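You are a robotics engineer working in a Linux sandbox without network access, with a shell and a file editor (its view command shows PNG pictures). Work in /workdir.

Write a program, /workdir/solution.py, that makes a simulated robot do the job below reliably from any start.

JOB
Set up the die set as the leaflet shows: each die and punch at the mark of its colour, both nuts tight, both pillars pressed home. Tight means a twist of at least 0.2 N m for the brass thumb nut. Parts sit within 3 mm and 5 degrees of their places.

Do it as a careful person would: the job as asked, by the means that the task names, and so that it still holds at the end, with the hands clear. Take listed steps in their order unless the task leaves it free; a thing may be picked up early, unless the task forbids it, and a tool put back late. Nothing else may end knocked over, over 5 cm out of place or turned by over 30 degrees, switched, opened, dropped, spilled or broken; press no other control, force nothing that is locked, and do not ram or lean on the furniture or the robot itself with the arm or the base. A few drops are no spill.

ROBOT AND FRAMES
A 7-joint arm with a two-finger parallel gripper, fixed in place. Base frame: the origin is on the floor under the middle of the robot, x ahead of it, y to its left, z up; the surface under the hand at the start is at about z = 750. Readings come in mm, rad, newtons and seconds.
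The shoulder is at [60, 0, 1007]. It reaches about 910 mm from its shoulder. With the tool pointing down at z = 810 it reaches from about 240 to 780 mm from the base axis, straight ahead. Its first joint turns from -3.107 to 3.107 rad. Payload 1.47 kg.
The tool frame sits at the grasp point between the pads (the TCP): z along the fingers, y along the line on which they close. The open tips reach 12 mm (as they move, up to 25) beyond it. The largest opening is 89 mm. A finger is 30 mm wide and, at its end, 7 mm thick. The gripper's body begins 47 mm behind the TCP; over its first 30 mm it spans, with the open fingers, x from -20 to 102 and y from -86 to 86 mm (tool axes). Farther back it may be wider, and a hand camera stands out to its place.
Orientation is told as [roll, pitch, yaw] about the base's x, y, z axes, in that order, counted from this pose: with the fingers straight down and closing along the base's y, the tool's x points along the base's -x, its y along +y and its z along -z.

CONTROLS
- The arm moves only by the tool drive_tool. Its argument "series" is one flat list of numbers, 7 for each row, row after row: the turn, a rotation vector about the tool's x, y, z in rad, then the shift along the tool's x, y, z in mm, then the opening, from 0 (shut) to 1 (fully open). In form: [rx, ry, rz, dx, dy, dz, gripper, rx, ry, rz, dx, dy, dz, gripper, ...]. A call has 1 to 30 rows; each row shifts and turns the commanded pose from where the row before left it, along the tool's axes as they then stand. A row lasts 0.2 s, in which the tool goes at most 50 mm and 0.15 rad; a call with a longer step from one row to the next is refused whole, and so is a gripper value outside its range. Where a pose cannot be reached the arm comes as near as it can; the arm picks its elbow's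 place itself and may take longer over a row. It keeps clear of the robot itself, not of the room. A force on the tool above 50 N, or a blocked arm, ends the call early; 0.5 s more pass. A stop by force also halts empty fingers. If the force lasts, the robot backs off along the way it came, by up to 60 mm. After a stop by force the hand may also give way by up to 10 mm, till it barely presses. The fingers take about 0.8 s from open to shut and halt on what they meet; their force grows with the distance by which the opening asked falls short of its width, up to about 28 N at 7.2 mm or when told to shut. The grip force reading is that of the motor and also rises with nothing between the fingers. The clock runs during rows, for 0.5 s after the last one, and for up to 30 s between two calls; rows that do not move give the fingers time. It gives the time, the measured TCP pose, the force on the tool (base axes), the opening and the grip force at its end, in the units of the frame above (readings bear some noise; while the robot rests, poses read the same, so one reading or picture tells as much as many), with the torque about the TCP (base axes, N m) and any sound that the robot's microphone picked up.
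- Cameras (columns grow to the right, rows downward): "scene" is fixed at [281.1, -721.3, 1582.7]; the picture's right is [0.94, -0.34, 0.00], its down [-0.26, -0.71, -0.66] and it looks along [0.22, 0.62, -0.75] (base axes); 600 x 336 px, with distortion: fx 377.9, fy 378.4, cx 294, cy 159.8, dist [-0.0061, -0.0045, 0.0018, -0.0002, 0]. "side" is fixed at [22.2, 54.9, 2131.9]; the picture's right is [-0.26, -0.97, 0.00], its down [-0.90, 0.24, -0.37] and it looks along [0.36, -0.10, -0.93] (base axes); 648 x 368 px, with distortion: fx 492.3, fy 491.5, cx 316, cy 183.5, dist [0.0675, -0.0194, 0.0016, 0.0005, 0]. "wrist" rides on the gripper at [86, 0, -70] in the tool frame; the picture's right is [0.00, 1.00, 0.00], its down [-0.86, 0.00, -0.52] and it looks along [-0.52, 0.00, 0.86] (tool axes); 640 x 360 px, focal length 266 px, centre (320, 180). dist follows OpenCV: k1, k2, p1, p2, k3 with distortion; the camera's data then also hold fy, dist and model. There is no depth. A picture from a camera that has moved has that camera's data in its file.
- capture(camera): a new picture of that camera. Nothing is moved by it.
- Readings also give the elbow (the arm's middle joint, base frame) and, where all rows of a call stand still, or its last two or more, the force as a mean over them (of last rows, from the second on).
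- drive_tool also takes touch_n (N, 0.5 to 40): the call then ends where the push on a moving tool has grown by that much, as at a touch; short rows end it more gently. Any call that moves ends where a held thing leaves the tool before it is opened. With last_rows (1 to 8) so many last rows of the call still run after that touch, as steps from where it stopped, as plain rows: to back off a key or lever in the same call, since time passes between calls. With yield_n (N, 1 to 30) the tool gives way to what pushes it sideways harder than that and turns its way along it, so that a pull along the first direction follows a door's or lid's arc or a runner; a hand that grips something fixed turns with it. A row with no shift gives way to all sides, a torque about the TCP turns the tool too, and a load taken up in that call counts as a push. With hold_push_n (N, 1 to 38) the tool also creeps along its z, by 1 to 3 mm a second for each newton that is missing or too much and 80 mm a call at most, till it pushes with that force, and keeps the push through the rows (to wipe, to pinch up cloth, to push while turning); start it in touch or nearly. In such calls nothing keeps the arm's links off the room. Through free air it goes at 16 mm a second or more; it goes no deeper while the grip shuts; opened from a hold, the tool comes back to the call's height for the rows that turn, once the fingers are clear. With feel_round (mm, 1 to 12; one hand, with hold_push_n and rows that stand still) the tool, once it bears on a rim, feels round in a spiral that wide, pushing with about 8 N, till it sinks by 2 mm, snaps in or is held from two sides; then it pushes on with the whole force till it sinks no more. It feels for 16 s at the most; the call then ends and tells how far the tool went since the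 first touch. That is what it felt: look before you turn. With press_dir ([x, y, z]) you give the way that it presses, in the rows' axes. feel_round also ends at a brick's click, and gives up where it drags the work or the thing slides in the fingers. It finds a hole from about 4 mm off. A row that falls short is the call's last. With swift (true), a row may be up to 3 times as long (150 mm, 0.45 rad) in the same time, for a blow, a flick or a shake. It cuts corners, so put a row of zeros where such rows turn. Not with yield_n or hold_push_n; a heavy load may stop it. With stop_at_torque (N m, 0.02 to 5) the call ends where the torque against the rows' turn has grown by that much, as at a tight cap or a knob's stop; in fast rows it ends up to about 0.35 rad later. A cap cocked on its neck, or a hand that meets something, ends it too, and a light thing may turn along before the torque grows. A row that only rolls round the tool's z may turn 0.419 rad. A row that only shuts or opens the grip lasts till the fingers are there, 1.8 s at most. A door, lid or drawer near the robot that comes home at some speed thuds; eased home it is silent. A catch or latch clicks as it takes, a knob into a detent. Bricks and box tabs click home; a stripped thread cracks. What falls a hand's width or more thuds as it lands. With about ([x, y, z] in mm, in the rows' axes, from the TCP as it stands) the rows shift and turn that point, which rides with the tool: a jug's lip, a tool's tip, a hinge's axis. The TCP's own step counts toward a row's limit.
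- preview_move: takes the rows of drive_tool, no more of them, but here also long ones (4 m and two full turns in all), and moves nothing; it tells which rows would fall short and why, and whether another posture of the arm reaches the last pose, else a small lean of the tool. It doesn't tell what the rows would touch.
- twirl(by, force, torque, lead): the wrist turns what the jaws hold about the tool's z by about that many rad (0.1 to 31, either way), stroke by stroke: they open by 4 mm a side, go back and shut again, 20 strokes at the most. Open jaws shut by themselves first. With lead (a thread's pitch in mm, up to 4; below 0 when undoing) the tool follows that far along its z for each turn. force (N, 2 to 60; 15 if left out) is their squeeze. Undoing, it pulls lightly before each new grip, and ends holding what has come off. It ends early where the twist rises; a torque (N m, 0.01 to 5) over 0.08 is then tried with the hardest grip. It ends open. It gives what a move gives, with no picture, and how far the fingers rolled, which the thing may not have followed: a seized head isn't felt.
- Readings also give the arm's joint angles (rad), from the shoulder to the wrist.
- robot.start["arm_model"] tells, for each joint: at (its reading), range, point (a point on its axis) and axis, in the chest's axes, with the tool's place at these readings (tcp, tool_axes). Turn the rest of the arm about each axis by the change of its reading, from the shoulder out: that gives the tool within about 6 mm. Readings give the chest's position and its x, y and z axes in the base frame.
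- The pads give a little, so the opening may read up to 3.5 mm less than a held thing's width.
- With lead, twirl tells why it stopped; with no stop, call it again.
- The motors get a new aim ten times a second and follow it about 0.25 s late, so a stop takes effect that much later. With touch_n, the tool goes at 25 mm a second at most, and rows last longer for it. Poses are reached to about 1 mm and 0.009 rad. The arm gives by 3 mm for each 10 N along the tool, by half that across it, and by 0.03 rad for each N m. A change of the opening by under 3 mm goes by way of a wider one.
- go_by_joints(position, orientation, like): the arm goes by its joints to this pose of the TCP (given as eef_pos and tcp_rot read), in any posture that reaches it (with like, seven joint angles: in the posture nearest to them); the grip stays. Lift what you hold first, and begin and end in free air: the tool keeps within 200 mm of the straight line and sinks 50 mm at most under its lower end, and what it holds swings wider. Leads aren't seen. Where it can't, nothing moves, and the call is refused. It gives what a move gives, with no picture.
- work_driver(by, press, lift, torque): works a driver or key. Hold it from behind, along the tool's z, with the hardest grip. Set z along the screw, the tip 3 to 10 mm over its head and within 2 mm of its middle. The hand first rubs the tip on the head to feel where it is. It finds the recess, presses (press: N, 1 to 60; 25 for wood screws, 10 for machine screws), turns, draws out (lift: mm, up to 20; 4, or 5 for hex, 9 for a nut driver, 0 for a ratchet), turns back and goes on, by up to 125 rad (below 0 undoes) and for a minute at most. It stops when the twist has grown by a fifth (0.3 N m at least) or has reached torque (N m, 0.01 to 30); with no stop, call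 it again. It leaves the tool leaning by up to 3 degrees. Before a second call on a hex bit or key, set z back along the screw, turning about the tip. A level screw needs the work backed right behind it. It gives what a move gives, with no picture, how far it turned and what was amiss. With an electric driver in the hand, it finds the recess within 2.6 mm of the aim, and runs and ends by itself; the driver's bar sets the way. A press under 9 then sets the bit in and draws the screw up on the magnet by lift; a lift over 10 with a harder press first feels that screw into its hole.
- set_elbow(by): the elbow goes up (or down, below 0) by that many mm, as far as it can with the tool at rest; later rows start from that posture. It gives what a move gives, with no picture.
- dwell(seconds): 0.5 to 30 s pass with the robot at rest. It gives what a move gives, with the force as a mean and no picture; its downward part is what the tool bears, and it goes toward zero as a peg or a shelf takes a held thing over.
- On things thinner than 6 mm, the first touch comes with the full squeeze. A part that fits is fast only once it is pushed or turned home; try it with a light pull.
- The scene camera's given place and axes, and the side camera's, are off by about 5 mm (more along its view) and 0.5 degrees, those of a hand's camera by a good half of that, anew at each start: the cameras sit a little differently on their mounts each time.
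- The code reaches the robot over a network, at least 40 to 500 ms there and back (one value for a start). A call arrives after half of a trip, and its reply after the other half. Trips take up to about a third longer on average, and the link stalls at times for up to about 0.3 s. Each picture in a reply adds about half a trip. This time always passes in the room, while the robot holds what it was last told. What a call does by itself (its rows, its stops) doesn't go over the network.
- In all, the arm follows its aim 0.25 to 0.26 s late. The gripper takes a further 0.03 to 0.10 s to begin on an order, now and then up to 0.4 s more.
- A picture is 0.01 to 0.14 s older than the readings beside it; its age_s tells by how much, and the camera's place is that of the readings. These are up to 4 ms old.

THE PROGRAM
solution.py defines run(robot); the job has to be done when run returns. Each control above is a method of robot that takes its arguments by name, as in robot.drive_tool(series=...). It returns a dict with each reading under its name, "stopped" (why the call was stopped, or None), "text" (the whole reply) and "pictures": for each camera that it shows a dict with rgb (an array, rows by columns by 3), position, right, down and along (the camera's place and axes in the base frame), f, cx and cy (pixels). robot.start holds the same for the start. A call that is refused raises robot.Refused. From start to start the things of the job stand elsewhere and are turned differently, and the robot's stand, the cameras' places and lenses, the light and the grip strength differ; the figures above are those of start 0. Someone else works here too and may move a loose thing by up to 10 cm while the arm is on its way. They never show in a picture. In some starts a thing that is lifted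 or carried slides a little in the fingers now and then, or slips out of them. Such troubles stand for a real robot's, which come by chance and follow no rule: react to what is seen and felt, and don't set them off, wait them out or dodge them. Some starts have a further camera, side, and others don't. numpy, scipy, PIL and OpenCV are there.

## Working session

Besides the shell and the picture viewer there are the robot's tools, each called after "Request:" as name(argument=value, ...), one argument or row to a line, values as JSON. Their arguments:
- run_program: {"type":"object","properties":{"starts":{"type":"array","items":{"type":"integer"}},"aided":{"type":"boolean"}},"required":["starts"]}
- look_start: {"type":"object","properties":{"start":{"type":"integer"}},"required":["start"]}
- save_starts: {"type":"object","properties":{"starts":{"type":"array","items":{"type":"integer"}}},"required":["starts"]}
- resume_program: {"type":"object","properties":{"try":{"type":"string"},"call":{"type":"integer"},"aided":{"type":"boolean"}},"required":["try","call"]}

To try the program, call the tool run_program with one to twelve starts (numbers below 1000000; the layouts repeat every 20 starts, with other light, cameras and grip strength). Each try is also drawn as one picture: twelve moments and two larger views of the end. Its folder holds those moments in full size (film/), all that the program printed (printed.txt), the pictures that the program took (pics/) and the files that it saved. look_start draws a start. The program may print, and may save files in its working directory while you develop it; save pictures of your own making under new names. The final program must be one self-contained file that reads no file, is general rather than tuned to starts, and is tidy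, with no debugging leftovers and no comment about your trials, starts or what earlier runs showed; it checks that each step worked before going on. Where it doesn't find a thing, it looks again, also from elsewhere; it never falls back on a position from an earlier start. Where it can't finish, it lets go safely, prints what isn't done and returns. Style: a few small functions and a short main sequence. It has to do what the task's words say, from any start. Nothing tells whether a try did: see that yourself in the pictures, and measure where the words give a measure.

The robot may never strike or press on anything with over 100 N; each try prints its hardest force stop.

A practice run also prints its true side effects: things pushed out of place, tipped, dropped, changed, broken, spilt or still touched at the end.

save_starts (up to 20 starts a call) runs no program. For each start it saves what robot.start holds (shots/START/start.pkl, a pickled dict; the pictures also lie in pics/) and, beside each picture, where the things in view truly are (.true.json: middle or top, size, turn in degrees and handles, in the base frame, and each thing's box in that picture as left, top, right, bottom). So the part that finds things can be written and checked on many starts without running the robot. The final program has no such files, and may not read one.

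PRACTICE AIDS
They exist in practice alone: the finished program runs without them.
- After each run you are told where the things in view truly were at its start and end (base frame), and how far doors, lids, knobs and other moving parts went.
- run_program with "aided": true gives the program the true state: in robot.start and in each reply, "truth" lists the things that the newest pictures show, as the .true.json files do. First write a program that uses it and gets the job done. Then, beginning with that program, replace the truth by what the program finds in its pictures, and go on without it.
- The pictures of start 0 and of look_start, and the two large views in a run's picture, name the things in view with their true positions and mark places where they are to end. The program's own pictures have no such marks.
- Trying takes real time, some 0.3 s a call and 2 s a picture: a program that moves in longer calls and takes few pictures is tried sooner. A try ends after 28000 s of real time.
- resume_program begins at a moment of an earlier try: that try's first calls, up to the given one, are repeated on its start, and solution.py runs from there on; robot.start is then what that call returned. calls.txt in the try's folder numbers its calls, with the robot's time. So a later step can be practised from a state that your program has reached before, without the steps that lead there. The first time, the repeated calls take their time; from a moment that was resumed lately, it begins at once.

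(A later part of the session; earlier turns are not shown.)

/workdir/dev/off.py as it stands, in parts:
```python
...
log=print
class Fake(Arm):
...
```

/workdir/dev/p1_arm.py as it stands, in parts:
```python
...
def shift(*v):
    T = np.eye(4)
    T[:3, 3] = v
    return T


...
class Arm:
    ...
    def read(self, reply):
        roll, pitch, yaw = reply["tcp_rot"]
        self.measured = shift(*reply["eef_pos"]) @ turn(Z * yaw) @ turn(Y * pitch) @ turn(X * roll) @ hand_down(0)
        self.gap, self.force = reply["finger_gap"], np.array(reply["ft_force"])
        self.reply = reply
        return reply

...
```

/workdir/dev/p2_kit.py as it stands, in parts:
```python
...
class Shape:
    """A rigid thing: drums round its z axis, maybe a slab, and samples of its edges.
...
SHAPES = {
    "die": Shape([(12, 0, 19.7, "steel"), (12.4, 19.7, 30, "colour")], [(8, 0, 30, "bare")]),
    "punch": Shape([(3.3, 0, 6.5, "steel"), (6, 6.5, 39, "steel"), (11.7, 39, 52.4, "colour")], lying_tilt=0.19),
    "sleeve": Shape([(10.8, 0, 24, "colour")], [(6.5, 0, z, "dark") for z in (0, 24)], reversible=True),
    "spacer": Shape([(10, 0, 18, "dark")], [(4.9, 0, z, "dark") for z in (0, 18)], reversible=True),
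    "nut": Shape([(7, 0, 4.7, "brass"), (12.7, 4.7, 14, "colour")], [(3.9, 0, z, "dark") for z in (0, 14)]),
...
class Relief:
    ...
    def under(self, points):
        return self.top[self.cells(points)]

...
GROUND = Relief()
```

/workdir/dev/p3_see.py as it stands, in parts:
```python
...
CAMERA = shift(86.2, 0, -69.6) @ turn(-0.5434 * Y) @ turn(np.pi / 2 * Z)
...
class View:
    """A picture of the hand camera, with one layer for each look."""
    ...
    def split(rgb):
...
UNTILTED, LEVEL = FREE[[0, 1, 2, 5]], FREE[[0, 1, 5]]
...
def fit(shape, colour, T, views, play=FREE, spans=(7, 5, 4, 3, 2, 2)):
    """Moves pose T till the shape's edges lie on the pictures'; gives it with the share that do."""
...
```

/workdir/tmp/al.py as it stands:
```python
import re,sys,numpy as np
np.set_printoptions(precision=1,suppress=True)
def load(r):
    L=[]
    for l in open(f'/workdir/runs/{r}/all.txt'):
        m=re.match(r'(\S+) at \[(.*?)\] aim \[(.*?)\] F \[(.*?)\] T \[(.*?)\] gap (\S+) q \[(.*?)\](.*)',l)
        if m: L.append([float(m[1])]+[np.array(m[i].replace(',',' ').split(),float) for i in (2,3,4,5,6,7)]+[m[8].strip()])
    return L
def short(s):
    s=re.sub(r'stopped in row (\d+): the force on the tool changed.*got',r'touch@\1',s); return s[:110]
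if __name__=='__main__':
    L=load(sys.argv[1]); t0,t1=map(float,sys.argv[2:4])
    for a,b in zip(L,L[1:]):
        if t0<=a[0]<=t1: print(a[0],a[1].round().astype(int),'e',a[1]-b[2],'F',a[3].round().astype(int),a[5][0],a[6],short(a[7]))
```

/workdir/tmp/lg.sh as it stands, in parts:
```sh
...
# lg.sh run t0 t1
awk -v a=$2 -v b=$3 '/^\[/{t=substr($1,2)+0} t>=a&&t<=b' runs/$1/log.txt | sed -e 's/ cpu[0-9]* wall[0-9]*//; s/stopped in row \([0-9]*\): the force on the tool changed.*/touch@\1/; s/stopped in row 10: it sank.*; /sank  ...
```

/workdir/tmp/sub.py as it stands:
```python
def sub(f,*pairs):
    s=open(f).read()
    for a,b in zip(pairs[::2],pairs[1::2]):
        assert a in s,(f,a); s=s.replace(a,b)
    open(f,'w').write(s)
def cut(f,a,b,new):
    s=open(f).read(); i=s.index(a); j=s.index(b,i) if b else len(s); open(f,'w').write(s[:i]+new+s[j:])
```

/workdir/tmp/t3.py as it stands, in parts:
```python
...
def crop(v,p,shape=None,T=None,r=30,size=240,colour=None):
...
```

```bash
cd /workdir && for r in runs/018*; do echo $r; grep -E 'pressed|twirl|pillar inspect|nut inspect' $r/log.txt | sed -e 's/ cpu[0-9]* wall[0-9]*//; s/stopped in row \([0-9]*\): the force on the tool changed.*/touch@\1/; s/  */ /g' | cut -c1-130; done | grep -v -E 'start5[03]' | head -150
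```

```text
runs/018_start42
[481s p72] pillar inspect [ 35.4 -314.7 12. ] tilt 0
[654s p97] nut inspect [ -42.6 -433.2 14.2] tilt 180
[706s p103] nut inspect [ -99.8 -298. 24.9] tilt 90
[777s p114] nut inspect [ -62.8 -235.5 24.9] tilt 90
[825s p120] nut inspect [ 0.2 -88. 73.9] tilt 0
 twirl 894.5 [0.1 0.2 5.2] F [ 0. -0.4 0. ] gap 38.8 ['fingers rolled: 19.024']
 twirl 966.2 [ 0.5 -0.7 -1.1] F [-0.4 0.1 0. ] gap 38.4 ['fingers rolled: 18.5']
 twirl 1027.9 [ 0.5 -0.5 -2.8] F [-0.3 0. 0.5] gap 39.6 ['fingers rolled: 7.016']
 twirl 1048.8 [ 0.4 -0.6 -3. ] F [ 0.1 0.1 -0.1] gap 38.2 the twist at the wrist rose to the torque asked for ['fingers rolled: 0.
[1070s p123] nut inspect [ 0.1 -88. 66.7] tilt 0
[1089s p127] nut inspect [ -30.7 -312.1 12.2] tilt 0
[1143s p134] nut inspect [ 0. 87.9 74.2] tilt 0
 twirl 1211.8 [ 0.5 -0.4 4. ] F [0.1 0. 0.2] gap 39.8 ['fingers rolled: 18.675']
 twirl 1279.9 [-0.1 -0.4 3.4] F [-0.2 -0.1 -0.2] gap 39.1 ['fingers rolled: 18.675']
 twirl 1335.9 [0.3 0.2 4. ] F [-0. 0. 0.1] gap 39.7 the twist at the wrist rose to the torque asked for ['fingers rolled: 5.376']
[1358s p138] nut inspect [-0.1 88.1 66.5] tilt 0
[1372s p141] pillar inspect [ 54.3 -27.6 32.4] tilt 90
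[1407s p144] pillar inspect [ 35.5 -244.6 12. ] tilt 0
[1444s p150] pillar inspect [ 0.6 -121.7 23.5] tilt 0
 pressed True 1462.8 [-0.4 1. -0.9] F [-0.4 -0.3 4.8] gap 0.2 
[1482s p153] pillar inspect [ -0.1 -122.4 15.7] tilt 1
[1500s p156] pillar inspect [-251.8 -300.1 -4.8] tilt 0
[1544s p162] pillar inspect [ 0.2 121.9 24.5] tilt 1
 pressed True 1562.7 [ 0.1 0.1 -1. ] F [ 0.5 -0.4 4.9] gap 0.0 
[1580s p165] pillar inspect [ -0.4 122.3 16.8] tilt 0
runs/018_start47
[1059s p149] nut inspect [ -65.1 -408.1 12.9] tilt 90
[1102s p155] nut inspect [-100.4 -282.3 24.9] tilt 90
[1158s p162] nut inspect [ 0.2 88.1 73.8] tilt 0
 twirl 1225.7 [0.5 0.2 5.1] F [-0. -0.1 0.2] gap 38.8 ['fingers rolled: 18.675']
 twirl 1293.6 [0.7 0.2 1.4] F [ 0.1 0. -0.1] gap 38.8 ['fingers rolled: 18.675']
 twirl 1312.9 [0.3 0.2 1.8] F [0. 0.1 0.1] gap 38.6 the twist at the wrist rose to the torque asked for ['fingers rolled: 0.559']
[1329s p165] nut inspect [ 0.3 88.1 66.7] tilt 0
[1345s p168] nut inspect [ 11.3 -355.8 13.3] tilt 0
[1386s p174] nut inspect [ 0.2 -87.7 74. ] tilt 0
 twirl 1455.8 [ 0.1 -0.3 5.2] F [-0.1 0.1 -0.1] gap 38.4 ['fingers rolled: 19.024']
 twirl 1518.3 [ 0.7 -0.4 1.3] F [-0.1 -0.1 0.1] gap 38.4 ['fingers rolled: 15.359']
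 twirl 1562.3 [ 0. 0.3 -0.2] F [ 0.1 -0.1 -0.2] gap 39.4 the twist at the wrist rose to the torque asked for ['fingers rolled: 3.7
[1583s p177] nut inspect [ 0.2 -87.6 67. ] tilt 0
[1598s p180] pillar inspect [ 35.1 -315.1 6.9] tilt 0
[1642s p186] pillar inspect [ 0.2 121.7 25.7] tilt 0
 pressed True 1660.8 [-0.6 -0.3 -1.2] F [-0.1 0. 4.8] gap 0.0 
[1677s p189] pillar inspect [ -0. 121.9 17.3] tilt 0
[1694s p192] pillar inspect [ 35. -245. 8.] tilt 0
[1734s p198] pillar inspect [ 0.2 -122.1 24.4] tilt 0
 pressed True 1755.1 [ 0.7 -0.2 -1.2] F [0. 0.3 4.6] gap 0.1 
[1774s p201] pillar inspect [ 0.2 -122.5 12. ] tilt 0
[1799s p205] pillar inspect [ -0.3 -122.7 0. ] tilt 0
[1903s p225] pillar inspect [ 0.1 -122.3 5. ] tilt 0
[1941s p231] pillar inspect [-36.7 -62.5 46.6] tilt 81
[1979s p234] pillar inspect [-40.4 -61.1 40. ] tilt 80
[2012s p237] pillar inspect [-40.5 -61.2 39.3] tilt 80
[2047s p240] pillar inspect [-40.5 -61. 39.5] tilt 80
[2082s p243] pillar inspect [-40.5 -61.2 38.7] tilt 80
[2118s p246] pillar inspect [-40.6 -61. 38.7] tilt 80
[2152s p249] pillar inspect [-40.6 -61.2 38.4] tilt 80
[2187s p252] pillar inspect [-40.6 -61.1 39.2] tilt 80
[2223s p255] pillar inspect [-58.4 -7.2 21.9] tilt 90
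[2294s p260] pillar inspect [-58.3 -7.6 22. ] tilt 90
[2349s p266] pillar inspect [ 1.2 -122. 11. ] tilt 1
[1260s p201] nut inspect [ -54.9 -312. 12.2] tilt 0
[1304s p207] nut inspect [ 0.1 88.2 74. ] tilt 0
 twirl 1372.8 [ 0.2 -0. 5. ] F [-0. -0.1 -0. ] gap 38.8 ['fingers rolled: 18.85']
 twirl 1444.2 [-0.5 0.1 -1.2] F [-0. 0.1 -0.2] gap 38.4 ['fingers rolled: 18.5']
 twirl 1471.4 [ 0.1 0.3 -1.3] F [-0.1 -0.3 0.2] gap 39.7 the twist at the wrist rose to the torque asked for ['fingers rolled: 1.2
[1498s p211] nut inspect [ 0. 88.1 66.5] tilt 0
[1518s p215] nut inspect [ -62.9 -391.7 12.2] tilt 0
[1555s p221] nut inspect [ 0.2 -87.9 74. ] tilt 0
 twirl 1623.9 [-0.3 -0.1 6. ] F [ 0.1 0.1 -0.2] gap 38.2 ['fingers rolled: 18.85']
 twirl 1692.0 [-0.2 -0.1 2. ] F [-0.1 0. 0. ] gap 38.2 ['fingers rolled: 19.024']
 twirl 1723.9 [0.2 0.4 2. ] F [-0.1 -0.3 -0.2] gap 39.8 the twist at the wrist rose to the torque asked for ['fingers rolled: 1.88
[1743s p224] nut inspect [ 0.1 -88. 67.1] tilt 0
[1757s p227] pillar inspect [ 34.9 -245.3 6.8] tilt 0
[1797s p233] pillar inspect [ 0.3 122. 25.1] tilt 0
 pressed True 1815.8 [-0.9 0.4 -0.8] F [0.3 0.4 4.7] gap 0.0 
[1833s p236] pillar inspect [ -0.1 121.4 17. ] tilt 0
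[1849s p239] pillar inspect [ 35.1 -314.9 8.2] tilt 0
[1887s p245] pillar inspect [ -0.6 -122.6 23.7] tilt 0
 pressed True 1905.5 [-1.2 1.5 -1. ] F [ 0.8 -0.5 5. ] gap 0.2 
[1924s p248] pillar inspect [ -0.4 -121.9 15.8] tilt 0
runs/018_start51
[633s p100] nut inspect [ -10. -288. 13.7] tilt 0
[670s p106] nut inspect [ 0.2 88. 74.6] tilt 0
 twirl 738.6 [ 0.4 -0.4 4.2] F [-0. 0.1 -0.1] gap 38.3 ['fingers rolled: 18.85']
 twirl 807.8 [0.6 0.2 1.6] F [0.1 0.1 0.2] gap 38.3 ['fingers rolled: 18.85']
 twirl 826.2 [0.6 0.2 1.4] F [-0.1 0. 0. ] gap 38.3 the twist at the wrist rose to the torque asked for ['fingers rolled: 0.209']
[842s p109] nut inspect [ 0.2 88. 67.2] tilt 0
[861s p113] nut inspect [ -76.1 -398.8 13.8] tilt 0
[930s p127] nut inspect [ -17.5 -350. 13.9] tilt 0
[974s p133] nut inspect [ 0.2 -88. 74.6] tilt 0
 twirl 1043.9 [ 0.7 -0. 4.6] F [ 0. -0.1 0.1] gap 38.2 ['fingers rolled: 19.024']
 twirl 1112.1 [-0.3 0.7 -0.2] F [ 0.4 -0.2 -0.2] gap 39.3 ['fingers rolled: 19.024']
 twirl 1130.8 [ 0.2 -0. 2.9] F [-0.3 0.2 0.1] gap 39.3 the twist at the wrist rose to the torque asked for ['fingers rolled: 0.192
[1146s p136] nut inspect [ -0. -87.9 67.7] tilt 0
[1160s p139] pillar inspect [ 34.9 -315. 12. ] tilt 0
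[1201s p145] pillar inspect [ -0.7 122.5 25.9] tilt 0
 pressed True 1218.3 [-0.3 0.8 -0.3] F [ 0.3 -0.6 4.9] gap 0.0 
[1234s p148] pillar inspect [ -0.1 122.1 17.9] tilt 0
[1248s p151] pillar inspect [ 35.1 -245. 8.9] tilt 0
[1284s p157] pillar inspect [ -0.5 -121.9 23.5] tilt 0
 pressed True 1302.3 [-1.5 0.1 -0.4] F [ 0.6 -0.5 5.3] gap 0.1 
[1320s p160] pillar inspect [ -0.3 -121.9 16.4] tilt 0
[1530s p216] nut inspect [ -1.7 -410. 3.4] tilt 22
[1590s p223] nut inspect [-0.3 88. 74. ] tilt 0
 twirl 1662.3 [0. 0.1 4. ] F [ 0.2 -0.1 0.1] gap 39.6 ['fingers rolled: 18.85']
 twirl 1724.0 [-0.7 -0.6 -0.8] F [ 0.1 0. -0.3] gap 38.6 ['fingers rolled: 15.359']
 twirl 1759.5 [ 0.2 -0.4 -3.2] F [-0. 0. -0.] gap 39.2 the twist at the wrist rose to the torque asked for ['fingers rolled: 3.735
[1791s p227] nut inspect [-0.2 88. 66.4] tilt 0
[1816s p231] nut inspect [ -54.9 -311.7 13.2] tilt 0
[1860s p237] nut inspect [ -0.1 -88. 74.4] tilt 0
 twirl 1931.2 [ 0. -0.3 5.2] F [0.1 0. 0.2] gap 39.6 ['fingers rolled: 19.024']
 twirl 2000.1 [ 0. -0.3 2.2] F [ 0.1 -0.1 -0.1] gap 39.8 ['fingers rolled: 19.024']
 twirl 2046.8 [0.7 1.9 1.2] F [ 0.2 -0.2 -0.2] gap 38.5 the twist at the wrist rose to the torque asked for ['fingers rolled: 3.87
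[2073s p240] nut inspect [ -0.1 -88. 66.9] tilt 0
[2092s p243] pillar inspect [ 35.1 -245. 8.1] tilt 0
[2141s p249] pillar inspect [ -0.1 121.8 27.9] tilt 0
 pressed True 2161.9 [ 0.2 0.1 -1. ] F [-0.2 -0.1 4.8] gap 0.0 
[2182s p252] pillar inspect [ -0. 122. 17.5] tilt 0
[2202s p255] pillar inspect [ 35.2 -314.9 8.7] tilt 0
[2248s p261] pillar inspect [ -0.1 -122.4 24.3] tilt 0
 pressed True 2270.4 [ 1. -0.4 -0.9] F [-0. 0.3 5.1] gap 0.2 
[2293s p264] pillar inspect [ -0.3 -122.5 12. ] tilt 0
[2325s p268] pillar inspect [ -0.4 -122.4 0. ] tilt 0
[2448s p288] pillar inspect [ 0.3 -122.3 3.3] tilt 0
[2477s p292] pillar inspect [ 0.3 -121.7 3.2] tilt 0
[2527s p298] pillar inspect [ 114.7 -162.3 55.3] tilt 85
[2564s p302] pillar inspect [ 25.9 -217.4 18.4] tilt 89
[2638s p308] pillar inspect [-40.5 -64.2 38.8] tilt 85
[2679s p311] pillar inspect [ 31.1 -117.7 62.2] tilt 101
[2719s p314] pillar inspect [127.4 -98.4 10.7] tilt 94
[2839s p333] pillar inspect [118.7 -97.1 9.9] tilt 90
[2882s p336] pillar inspect [117. -96.6 9.9] tilt 90
[2921s p339] pillar inspect [113.3 -96.8 9.9] tilt 90
[3040s p358] pillar inspect [ -42.6 -392.3 26.6] tilt 90
[3073s p362] pillar inspect [ 115.4 -100.9 9.9] tilt 90
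[3098s p365] pillar inspect [ -48. -389.3 27.4] tilt 92
runs/018_start54
[977s p146] nut inspect [ -78.9 -314.9 13.2] tilt 0
[1019s p152] nut inspect [ 0.2 88.1 74.3] tilt 0
 twirl 1088.5 [ 0.6 -0.3 5.2] F [-0.1 -0. 0.2] gap 38.8 ['fingers rolled: 18.675']
 twirl 1157.6 [ 0.3 -0. 1.3] F [-0.1 0.2 -0.3] gap 38.4 ['fingers rolled: 18.675']
 twirl 1213.4 [ 0.2 -0.6 0.4] F [-0. -0.1 0.2] gap 39.7 the twist at the wrist rose to the torque asked for ['fingers rolled: 5.67
[1232s p155] nut inspect [ 0.1 88. 66.5] tilt 0
[1254s p159] nut inspect [ -38. -364.9 12.2] tilt 0
[1294s p165] nut inspect [ 0.2 -88. 74.1] tilt 0
 twirl 1364.2 [-0.1 -0.4 5.3] F [-0.1 0.1 -0.1] gap 38.9 ['fingers rolled: 19.024']
 twirl 1426.9 [ 1. -0.3 2.3] F [-0.2 -0.3 -0.2] gap 39.9 ['fingers rolled: 15.359']
 twirl 1461.9 [ 0.1 -0.1 -1.1] F [ 0.1 0.1 -0. ] gap 38.2 the twist at the wrist rose to the torque asked for ['fingers rolled: 3.
[1481s p168] nut inspect [ 0. -87.9 66.8] tilt 0
```

```bash
cd /workdir && for r in runs/018*; do echo -n "$r: "; grep -B1 -E 'pillar inspect' $r/log.txt | grep -v '^--' | paste - - | sed -E 's/.*bar pillar ([0-9.]+).*inspect \[ *([-0-9]+)\.[0-9]* +([-0-9]+)\.[0-9]* +([-0-9]+).*tilt ([0-9]+).*/\1(\2,\3,\4;\5)/' | tr '\n' ' '; echo; done; grep -h -E '^  bar (guide|striker)' runs/018*/log.txt | awk '{print $2,$4}' | sort | tr '\n' ' '; cat dev/off.py dev/data.py; cat tmp/t11.py
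```

```text
runs/018_start42: 0.72(35,-314,12;0) 0.45(54,-27,32;90) 0.73(35,-244,12;0) 0.72(0,-121,23;0) 0.68(-0,-122,15;1) 0.65(-251,-300,-4;0) 0.73(0,121,24;1) 0.75(-0,122,16;0) 
runs/018_start47: 0.62(35,-315,6;0) 0.69(0,121,25;0) 0.69(-0,121,17;0) 0.7(35,-245,8;0) 0.7(0,-122,24;0) 0.69(0,-122,12;0) 0.58(-0,-122,0;0) 0.62(0,-122,5;0) 0.48(-36,-62,46;81) 0.51(-40,-61,40;80) 0.52(-40,-61,39;80) 0.52(-40,-61,39;80) 0.52(-40,-61,38;80) 0.5(-40,-61,38;80) 0.52(-40,-61,38;80) 0.51(-40,-61,39;80) 0.57(-58,-7,21;90) 0.71(-58,-7,22;90) 0.61(1,-122,11;1) 
runs/018_start50: 0.65(34,-245,6;0) 0.71(0,122,25;0) 0.73(-0,121,17;0) 0.69(35,-314,8;0) 0.69(-0,-122,23;0) 0.68(-0,-121,15;0) 
runs/018_start51: 0.7(34,-315,12;0) 0.7(-0,122,25;0) 0.71(-0,122,17;0) 0.72(35,-245,8;0) 0.68(-0,-121,23;0) 0.68(-0,-121,16;0) 
runs/018_start53: 0.72(35,-245,8;0) 0.71(-0,121,27;0) 0.73(-0,122,17;0) 0.73(35,-314,8;0) 0.71(-0,-122,24;0) 0.71(-0,-122,12;0) 0.62(-0,-122,0;0) 0.66(0,-122,3;0) 0.66(0,-121,3;0) 0.63(114,-162,55;85) 0.48(25,-217,18;89) 0.52(-40,-64,38;85) 0.52(31,-117,62;101) 0.45(127,-98,10;94) 0.47(118,-97,9;90) 0.5(117,-96,9;90) 0.48(113,-96,9;90) 0.47(-42,-392,26;90) 0.57(115,-100,9;90) 0.5(-48,-389,27;92) 
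runs/018_start54: 0.68(34,-315,7;0) 0.72(0,121,25;0) 0.74(0,122,17;0) 0.64(34,-245,7;0) 0.69(0,-122,24;0) 0.73(0,-122,17;0) 
runs/018_start56: 0.66(35,-315,9;0) 0.67(35,-245,8;0) 0.61(-249,-230,-4;0) 0.66(0,122,25;0) 0.68(0,121,17;0) 0.64(-251,-300,-4;0) 0.66(-0,-122,24;0) 0.64(-0,-122,16;0) 
runs/018_start57: 0.67(35,-315,8;0) 0.65(-0,121,24;1) 0.71(-0,121,16;0) 0.67(35,-245,7;0) 0.67(0,-122,23;0) 0.73(0,-122,12;0) 0.63(0,-122,0;0) 0.59(0,-122,5;0) 0.6(1,-122,21;5) 0.59(-1,-124,12;2) 0.62(-0,-123,23;1) 0.66(-0,-122,15;0) 
guide 0.58 guide 0.63 guide 0.64 guide 0.67 guide 0.67 guide 0.69 guide 0.7 guide 0.71 guide 0.72 guide 0.73 guide 0.73 guide 0.73 guide 0.75 guide 0.76 guide 0.76 guide 0.77 guide 0.77 guide 0.77 guide 0.78 guide 0.79 guide 0.8 guide 0.81 guide 0.82 guide 0.82 guide 0.83 striker 0.63 striker 0.66 striker 0.7 striker 0.7 striker 0.7 striker 0.71 striker 0.71 striker 0.72 striker 0.74 striker 0.75 striker 0.76 striker 0.79 striker 0.79 striker 0.8 striker 0.82 striker 0.83 striker 0.84 striker 0.84 import glob,time
exec(compile(''.join(open(f).read() for f in sorted(glob.glob('/workdir/dev/p[0-9]*.py'))),'/workdir/solution.py','exec'))
from data import *
log=print
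class Fake(Arm):
    def __init__(s): s.kit=shift(620,0,750); s.mount=np.eye(4)
def setup(s):
    d=D[s]; a=Fake(); V=[]
    for tag,p,rd in d['V']:
        a.read(rd); v=View(a,p); v.tag=tag; V.append(v)
    kit,cols=find_marks(V[0]); a.kit=a.kit@kit; k0=a.kit[:3,3]-d['kit'][:3,3]
    sc=calibrate(a,base_shape(cols),[v for v in V if v.tag in('first','cal','survey')])
    return a,V,(k0,cols,sc)
import pickle,glob,numpy as np,cv2
from PIL import Image
np.set_printoptions(precision=2,suppress=True,linewidth=170)
FILES={int(f.split('start')[1].split('/')[0]):f for f in sorted(glob.glob('/workdir/runs/0[1-9]*/data.pkl'))}
class _D(dict):
    def __missing__(s,k):
        s.clear(); s[k]=pickle.load(open(FILES[k],'rb')); return s[k]
D=_D()
def grid(ims,out,cols):
    ims=list(ims)
    while len(ims)%cols: ims.append(np.zeros_like(ims[0]))
    Image.fromarray(np.vstack([np.hstack(ims[i:i+cols]) for i in range(0,len(ims),cols)])).save(out)
import sys; sys.path.insert(0,'dev')
import off
from off import *
off.log=lambda *a:None
for s in map(int,sys.argv[1:]):
    a,V,(_,cols,sc)=setup(s); t0=time.time()
    b=Bench.__new__(Bench); b.arm=a; steps=leaflet(cols); b.parts=[p for st in steps for p in st]; n=[]
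    b.close_views=lambda p,c:(n.append(c),V)[1]
    b.locate(V[:21]); print('start',s,round(sc,2),n,round(time.time()-t0))
    for t in D[s]['truth']:
        c=apply(inv(a.kit),np.array(t['centre']))[0]
        L=[(norm(apply(p.pose,Z*{'guide plate':8}.get(p.kind,p.shape.height/2))[0]-c),np.degrees(np.arccos(p.pose[2,2].clip(-1,1)))) for p in b.parts if str(p) in t['name'] and p.pose is not None]
        if not L or min(L)[0]>2 or abs(min(L)[1]-t['tilt'])>4: print('   off',t['name'],c.round(),t['tilt'],np.array(min(L)) if L else None)
    print('   ',[(str(p),p.pose is not None and (p.pose[:3,3].round().tolist(),round(float(p.pose[2,2]),2))) for p in b.parts if p.kind in('nut','pillar')])
    pickle.dump((a.kit,[[(p.kind,p.colour,p.goal,p.pose) for p in st] for st in steps]),open(f'tmp/lay{s%20}.pkl','wb'))
```

```bash
cd /workdir && grep -n -E 'pillar|GONE' runs/018_start42/log.txt | head -20 | cut -c1-150; ls runs/018_start56/pics | head -4; grep -E 'pillar inspect' runs/018_start56/log.txt | cut -c1-100
```

```text
3:  bar pillar 0.65
4:  bar pillar 0
5:  bar pillar 0.52
67:  bar pillar 0.72
68:[481s p72 cpu76 wall484] pillar inspect [  35.4 -314.7   12. ] tilt 0
145:  bar pillar 0.43
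146:  bar pillar 0.45
147:[1372s p141 cpu114 wall1385] pillar inspect [ 54.3 -27.6  32.4] tilt 90
150:  bar pillar 0.73
151:[1407s p144 cpu116 wall1406] pillar inspect [  35.5 -244.6   12. ] tilt 0
158:  bar pillar 0.72
159:[1444s p150 cpu118 wall1430] pillar inspect [   0.6 -121.7   23.5] tilt 0
161:  bar pillar 0.68
162:[1482s p153 cpu119 wall1462] pillar inspect [  -0.1 -122.4   15.7] tilt 1
163:  bar pillar 0.65
164:[1500s p156 cpu120 wall1472] pillar inspect [-251.8 -300.1   -4.8] tilt 0
171:  bar pillar 0.73
172:[1544s p162 cpu122 wall1502] pillar inspect [  0.2 121.9  24.5] tilt 1
174:  bar pillar 0.75
175:[1580s p165 cpu123 wall1538] pillar inspect [ -0.4 122.3  16.8] tilt 0
000_scene.json
000_scene.png
000_side.json
000_side.png
[453s p72 cpu73 wall436] pillar inspect [  35.2 -315.1    9.2] tilt 0
[510s p81 cpu79 wall471] pillar inspect [  35.1 -245.     8.4] tilt 0
[1349s p147 cpu108 wall1306] pillar inspect [-249.3 -230.    -4.6] tilt 0
[1390s p153 cpu110 wall1337] pillar inspect [  0.8 122.   25.2] tilt 0
[1424s p156 cpu111 wall1373] pillar inspect [  0.6 121.8  17.2] tilt 0
[1440s p159 cpu112 wall1383] pillar inspect [-251.5 -300.2   -4.4] tilt 0
[1484s p165 cpu113 wall1414] pillar inspect [  -0.5 -122.2   24.3] tilt 0
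[1522s p168 cpu114 wall1444] pillar inspect [  -0.1 -122.3   16.4] tilt 0
```

```bash
cd /workdir && ls runs/018_start56/pics | grep png | sed -n '74,76p;157,159p' && python3 - <<'E'
from PIL import Image
import glob
F=sorted(glob.glob('runs/018_start56/pics/*wrist.png'))
ims=[Image.open(F[i]).crop((170,60,470,360)).resize((600,600),Image.LANCZOS) for i in (70,71,72,154,155,156)]
W=Image.new('RGB',(1800,1200))
for k,im in enumerate(ims): W.paste(im,(k%3*600,k//3*600))
W.resize((1500,1000)).save('tmp/v.png')
E
```

```text
237_wrist.png
241_wrist.png
245_wrist.png
571_wrist.png
586_wrist.png
589_wrist.png
```

View /workdir/tmp/v.png

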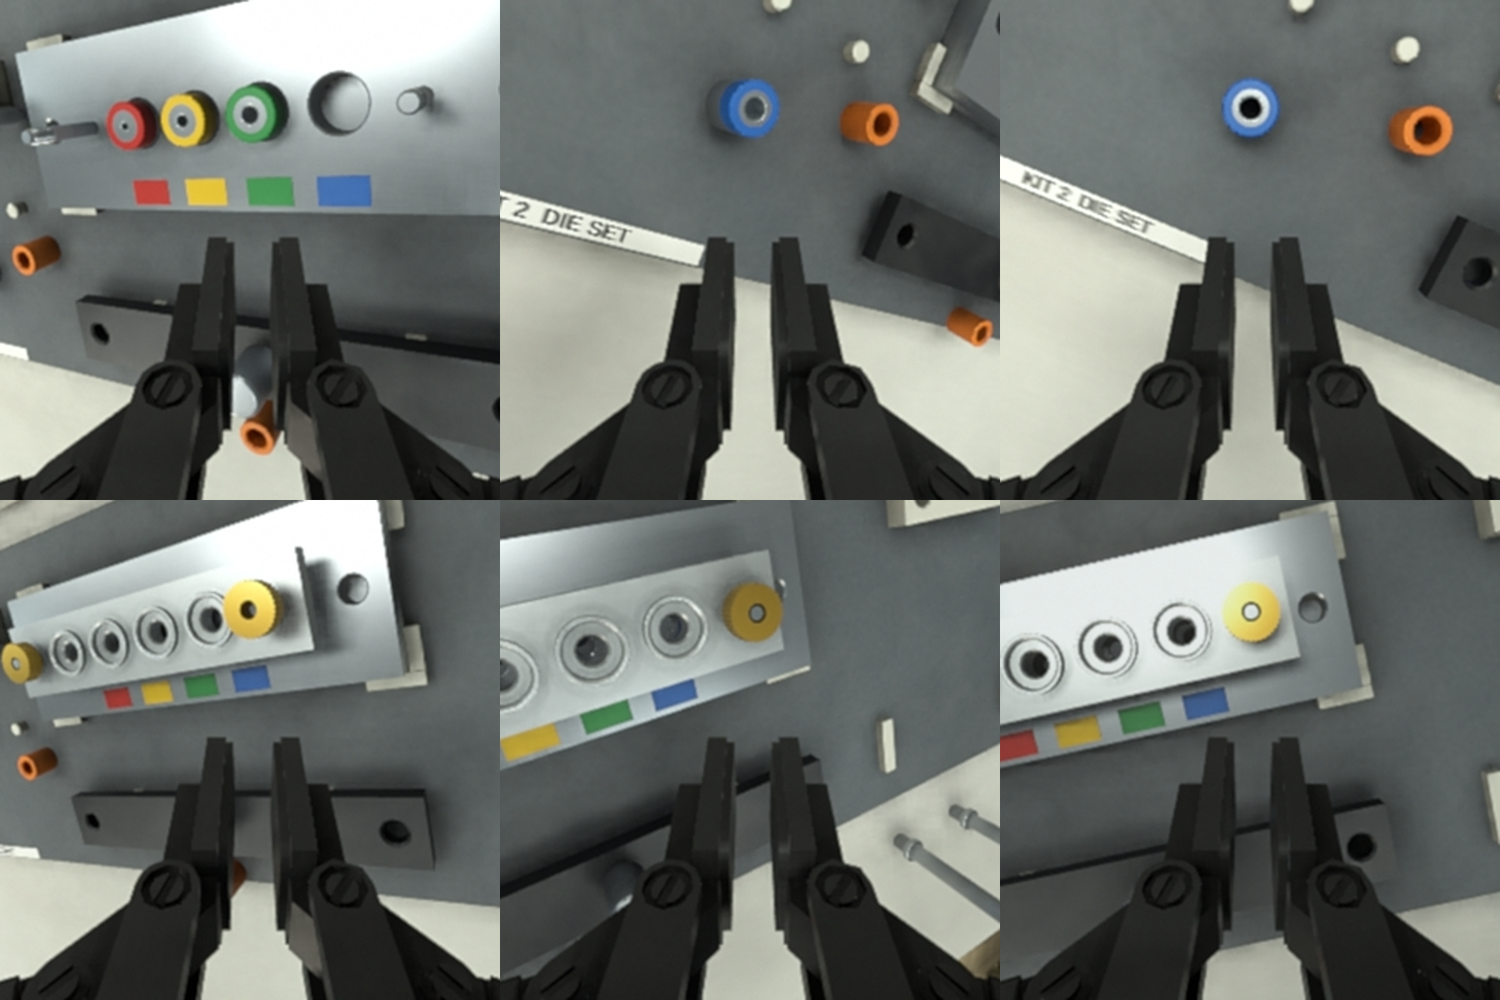

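```bash
cd /workdir && cat > tmp/pv.py <<'E'
# pv.py RUN t1 t2 ... : the n last captures up to each time (t:n)
import sys
from PIL import Image
r=sys.argv[1]; C=[l.split() for l in open(f'runs/{r}/calls.txt')]; C=[(float(c[1]),int(c[0])) for c in C if c[3]=='capture']
crop=(170,20,470,320)
ims=[]
for a in sys.argv[2:]:
    if a=='full': crop=(0,0,640,360); continue
    t,n=(a+':3').split(':')[:2]
    for _,k in [c for c in C if c[0]<=float(t)+1][-int(n):]:
        im=Image.open(f'runs/{r}/pics/{k:03d}_wrist.png').crop(crop); ims.append(im if crop[0]==0 else im.resize((450,450),Image.LANCZOS))
w,h=ims[0].size; c=3 if w<600 else 2
W=Image.new('RGB',(w*c,h*((len(ims)+c-1)//c)))
for k,im in enumerate(ims): W.paste(im,(k%c*w,k//c*h))
W.save('tmp/v.png')
E
python3 tmp/pv.py 018_start56 1349 1424
```

```text
Traceback (most recent call last):
  File "/workdir/tmp/pv.py", line 11, in <module>
    im=Image.open(f'runs/{r}/pics/{k:03d}_wrist.png').crop(crop); ims.append(im if crop[0]==0 else im.resize((450,450),Image.LANCZOS))
       ~~~~~~~~~~^^^^^^^^^^^^^^^^^^^^^^^^^^^^^^^^^^^^
FileNotFoundError: [Errno 2] No such file or directory: 'runs/018_start56/pics/540_wrist.png'
```

View /workdir/tmp/v.png

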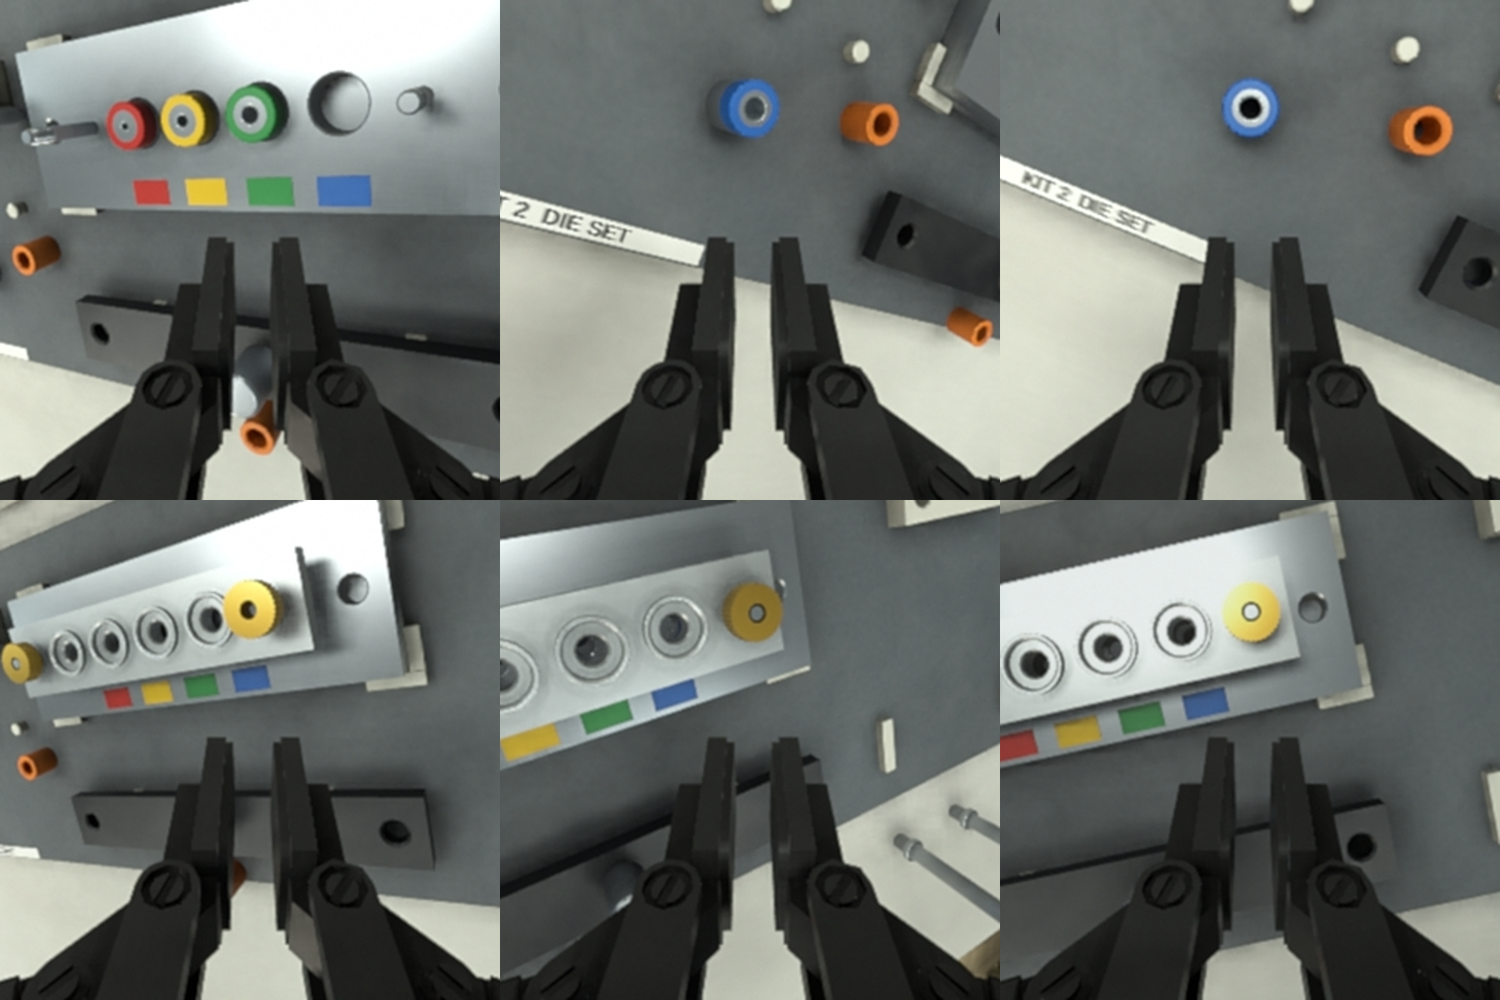

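```bash
cd /workdir && ls runs/018_start56/pics | grep -c wrist.png; grep -c capture runs/018_start56/calls.txt; ls runs/018_start56/pics | grep wrist.png | sort -n | head -5;  grep capture runs/018_start56/calls.txt | head -4
python3 - <<'E'
exec(open('tmp/sub.py').read())
sub('tmp/pv.py',"C=[(float(c[1]),int(c[0])) for c in C if c[3]=='capture']","import os; N=sorted(int(f.split('_')[0]) for f in os.listdir(f'runs/{r}/pics') if f.endswith('wrist.png'))[1:]; C=list(zip([float(c[1]) for c in C if c[3]=='capture'],N))")
E
python3 tmp/pv.py 018_start56 1349 1424
```

```text
257
256
000_wrist.png
005_wrist.png
009_wrist.png
013_wrist.png
017_wrist.png
4 7.8 s capture
7 11.8 s capture
10 18.2 s capture
13 25.2 s capture
```

View /workdir/tmp/v.png

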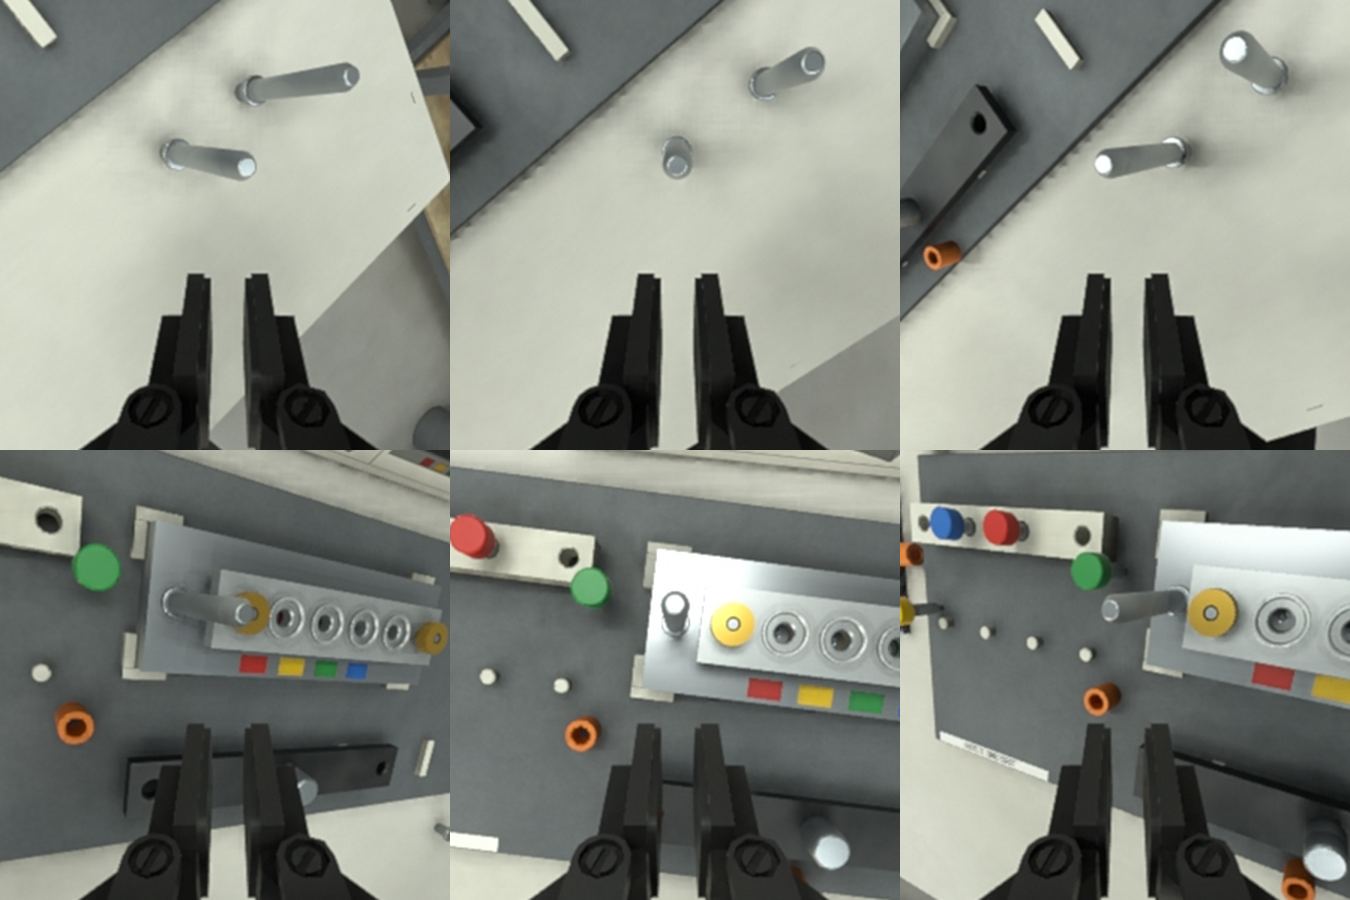

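```bash
cd /workdir && cat runs/018_start56/pics/005_wrist.json; cat > dev/rv.py <<'E'
# replay the views of a run:  R=Run('018_start56'); R.views(t,n)
import sys,os,json; sys.path.insert(0,'/workdir/tmp')
import off
from off import *
import al
class Run:
    def __init__(s,r):
        s.r=r; s.a=Fake(); H=pickle.load(open(f'/workdir/runs/{r}/hand.pkl','rb')); s.a.kit,s.a.mount=H[0][4:6]; s.H=H
        C=[l.split() for l in open(f'/workdir/runs/{r}/calls.txt')]
        N=sorted(int(f.split('_')[0]) for f in os.listdir(f'/workdir/runs/{r}/pics') if f.endswith('wrist.png'))[1:]
        s.C=list(zip([float(c[1]) for c in C if c[3]=='capture'],N)); s.L=al.load(r)
    def view(s,i):
        t,k=s.C[i]; f=f'/workdir/runs/{s.r}/pics/{k:03d}_wrist'; p=json.load(open(f+'.json')); p['rgb']=np.array(Image.open(f+'.png').convert('RGB'))
        row=[l for l in s.L if l[0]<=t+0.01][-1]; s.a.gap=row[5][0]
        if not hasattr(s,'bias'):
            h=s.H[0]; R=np.transpose([h[7][k] for k in("right","down","along")]); s.bias=np.array(h[6]['eef_pos'])-R@inv(CAMERA)[:3,3]-h[7]['position']
        R=np.transpose([p[k] for k in("right","down","along")]); s.a.measured=shift(*np.array(p['position'])+s.bias+R@inv(CAMERA)[:3,3])
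        return View(s.a,p)
    def views(s,t,n=3):
        return [s.view(i) for i in [i for i,c in enumerate(s.C) if c[0]<=t+1][-n:]]
E
cat > tmp/t20.py <<'E'
import sys,re; sys.path.insert(0,'dev')
from rv import *
S0=SHAPES['pillar']
def mk(h,r): return Shape([(7,0,16,'steel'),(10,16,19,'steel'),(7,19,h,'steel')],[(r,0,110,'steel')])
MS=[S0,mk(104,4.5),mk(103,4),mk(105,5)]
E=[]
for r in ['018_start47','018_start53','018_start56','018_start57','018_start42']:
    R=Run(r)
    for l in open(f'runs/{r}/log.txt'):
        m=re.match(r'\[(\d+)s.*pillar inspect \[(.*?)\] tilt (\d+)',l)
        if m and int(m[3])<6:
            p=np.array(m[2].split(),float); V=R.views(int(m[1])); fl=GROUND.under(p); z=fl-16*(fl>12); row=[]
            for S in MS:
                T,sc=fit(S,'dark',shift(*p[:2],z),V,UNTILTED,(5,3,2,2)); T2,sc2=fit(S,'dark',shift(*p[:2]+2,z),V,LEVEL)
                row+=[T[2,3]-z,sc2]
            print(r[-2:],m[1],p,np.array(row),T2[:2,3]); E.append(row)
print(np.mean(E,0),np.std(E,0))
E
OMP_NUM_THREADS=1 python3 tmp/t20.py
```

```text
{"position": [621.4, -3.2, 1120.1], "right": [-0.0006, -1.0, -0.0019], "down": [-0.9825, 0.0003, 0.1863], "along": [-0.1863, 0.002, -0.9825], "f": 265.5, "cx": 320.0, "cy": 180.0, "age_s": 0.044}47 1598 [  35.1 -315.1    6.9] [-4.3  0.6 -0.7  0.7 -0.4  0.6 -0.7  0.6] [  35.2 -315. ]
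47 1642 [  0.2 121.7  25.7] [5.  0.6 8.1 0.6 8.4 0.6 8.2 0.5] [  0.4 121.5]
47 1677 [ -0.  121.9  17.3] [-3.4  0.6 -0.   0.7  1.6  0.6  0.3  0.7] [ -0.2 121.7]
47 1694 [  35. -245.    8.] [-5.5  0.6 -0.8  0.7 -0.5  0.6 -1.3  0.7] [  35.  -245.3]
47 1734 [   0.2 -122.1   24.4] [ 3.2  0.6 -2.8  0.6 -2.   0.6 -4.   0.6] [   0.3 -122.1]
47 1774 [   0.2 -122.5   12. ] [-6.   0.6 -0.8  0.7 -0.6  0.7 -0.5  0.7] [  -0.1 -122.7]
47 1799 [  -0.3 -122.7    0. ] [-5.6  0.6 -0.8  0.6 -0.1  0.6 -0.6  0.6] [  -0.2 -122.6]
47 1903 [   0.1 -122.3    5. ] [-4.5  0.6 -0.6  0.7 -0.5  0.6 -0.2  0.6] [  -0.1 -122.7]
47 2349 [   1.2 -122.    11. ] [-1.9  0.6 -2.9  0.5 -2.3  0.5 -2.8  0.5] [   0.2 -121.1]
53 2092 [  35.1 -245.     8.1] [-4.1  0.6 -0.6  0.7 -0.8  0.7 -0.8  0.7] [  35.3 -244.9]
53 2141 [ -0.1 121.8  27.9] [5.  0.6 8.2 0.6 7.2 0.6 8.4 0.6] [  0. 122.]
53 2182 [ -0.  122.   17.5] [-2.9  0.7  0.6  0.7  2.   0.7  0.6  0.7] [ -0.  122.2]
53 2202 [  35.2 -314.9    8.7] [-3.6  0.7 -0.   0.7  0.   0.7  0.1  0.7] [  35.3 -314.9]
53 2248 [  -0.1 -122.4   24.3] [4.  0.6 7.7 0.6 7.1 0.6 7.4 0.6] [   0.2 -122.3]
53 2293 [  -0.3 -122.5   12. ] [-4.6  0.6 -0.5  0.7 -0.1  0.7 -0.4  0.7] [  -0.2 -122.3]
53 2325 [  -0.4 -122.4    0. ] [-4.2  0.6 -0.1  0.7 -0.2  0.7 -0.1  0.7] [  -0.1 -122.2]
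53 2448 [   0.3 -122.3    3.3] [-3.9  0.7 -0.   0.7  0.5  0.7  0.1  0.7] [  -0.3 -122.2]
53 2477 [   0.3 -121.7    3.2] [-3.8  0.7 -0.5  0.7 -0.3  0.7  0.1  0.7] [  -0.3 -122.1]
56 453 [  35.2 -315.1    9.2] [-3.6  0.6 -0.1  0.6  1.   0.6 -0.2  0.6] [  35.3 -315.1]
56 510 [  35.1 -245.     8.4] [-4.5  0.6 -0.4  0.6  0.1  0.6 -0.7  0.6] [  35.  -245.2]
56 1349 [-249.3 -230.    -4.6] [-4.6  0.7 -0.3  0.7 -0.3  0.7 -0.1  0.6] [-249.7 -229.9]
56 1390 [  0.8 122.   25.2] [5.  0.6 8.5 0.5 8.2 0.5 8.4 0.5] [  0.9 122.1]
56 1424 [  0.6 121.8  17.2] [-2.4  0.6  1.9  0.7  2.5  0.6  1.1  0.7] [  0.8 121.9]
56 1440 [-251.5 -300.2   -4.4] [-4.8  0.7 -0.3  0.7 -0.3  0.7 -0.7  0.7] [-251.2 -300.2]
56 1484 [  -0.5 -122.2   24.3] [ 3.6  0.6  2.5  0.5 -1.4  0.5 -2.3  0.5] [  -0.2 -122.2]
56 1522 [  -0.1 -122.3   16.4] [-4.   0.6  0.1  0.6  1.   0.6  0.   0.6] [  -0.  -122.4]
57 1541 [  35.5 -315.1    8.2] [-4.6  0.6 -0.8  0.7 -0.5  0.7 -0.5  0.6] [  35.2 -314.8]
57 1586 [ -0.2 121.   24.7] [ 4.4  0.6 -0.7  0.6 -0.8  0.5  7.9  0.5] [ -0.1 122.3]
57 1622 [ -0.2 121.7  16.8] [-3.4  0.6 -0.4  0.7  0.2  0.7  0.1  0.7] [  0.  121.8]
57 1639 [  35.1 -245.2    7.5] [-4.9  0.6 -0.   0.7  0.3  0.6 -0.6  0.6] [  35.  -245.2]
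57 1681 [   0.1 -122.6   23.9] [3.7 0.6 7.8 0.6 6.4 0.5 7.6 0.5] [   0.3 -122.4]
57 1720 [   0.5 -122.5   12. ] [-4.1  0.6 -0.6  0.7 -0.8  0.6  0.2  0.6] [   0.1 -122.4]
57 1746 [   0.3 -122.3    0. ] [-4.   0.6 -0.3  0.7 -0.4  0.6  0.1  0.7] [   0.1 -122.3]
57 1851 [   0.3 -122.3    5.5] [-3.9  0.6  0.2  0.7  0.6  0.7 -0.1  0.6] [   0.1 -122.6]
57 1893 [   1.3 -122.5   21.9] [0.2 0.5 2.  0.4 1.8 0.4 2.8 0.4] [  -2.  -121.8]
57 1932 [  -1.  -124.8   12.6] [-6.4  0.4 -2.1  0.5 -2.3  0.4 -2.8  0.4] [  -1.9 -122.3]
57 1976 [  -0.2 -123.1   23.8] [ 2.7  0.6 -1.3  0.5 -0.1  0.5  0.   0.5] [  -0.9 -122.3]
57 2015 [  -0.2 -122.4   15.2] [-4.3  0.6 -0.6  0.6 -0.9  0.6 -0.3  0.6] [  -0.4 -122.2]
42 481 [  35.4 -314.7   12. ] [-2.   0.7 -0.8  0.6 -0.9  0.6 -0.1  0.6] [  35.2 -314.8]
42 1407 [  35.5 -244.6   12. ] [-1.5  0.7 -0.3  0.7 -0.5  0.7 -0.2  0.7] [  35.2 -244.8]
42 1444 [   0.6 -121.7   23.5] [3.2 0.6 4.7 0.6 5.2 0.6 5.8 0.6] [   0.4 -121.4]
42 1482 [  -0.1 -122.4   15.7] [-3.7  0.6  0.3  0.7  0.7  0.7 -0.6  0.6] [   0.6 -121.1]
42 1500 [-251.8 -300.1   -4.8] [-4.7  0.7  0.   0.7  0.2  0.7 -0.5  0.7] [-252.1 -299.7]
42 1544 [  0.2 121.9  24.5] [ 3.9  0.7 -0.7  0.6  2.5  0.6  0.6  0.6] [ -1. 122.]
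42 1580 [ -0.4 122.3  16.8] [-3.   0.7  0.6  0.7  2.1  0.7  0.8  0.7] [ -0.6 122.7]
[-2.   0.6  0.7  0.6  0.9  0.6  0.9  0.6] [3.6 0.  2.9 0.1 2.7 0.1 3.1 0.1]
```

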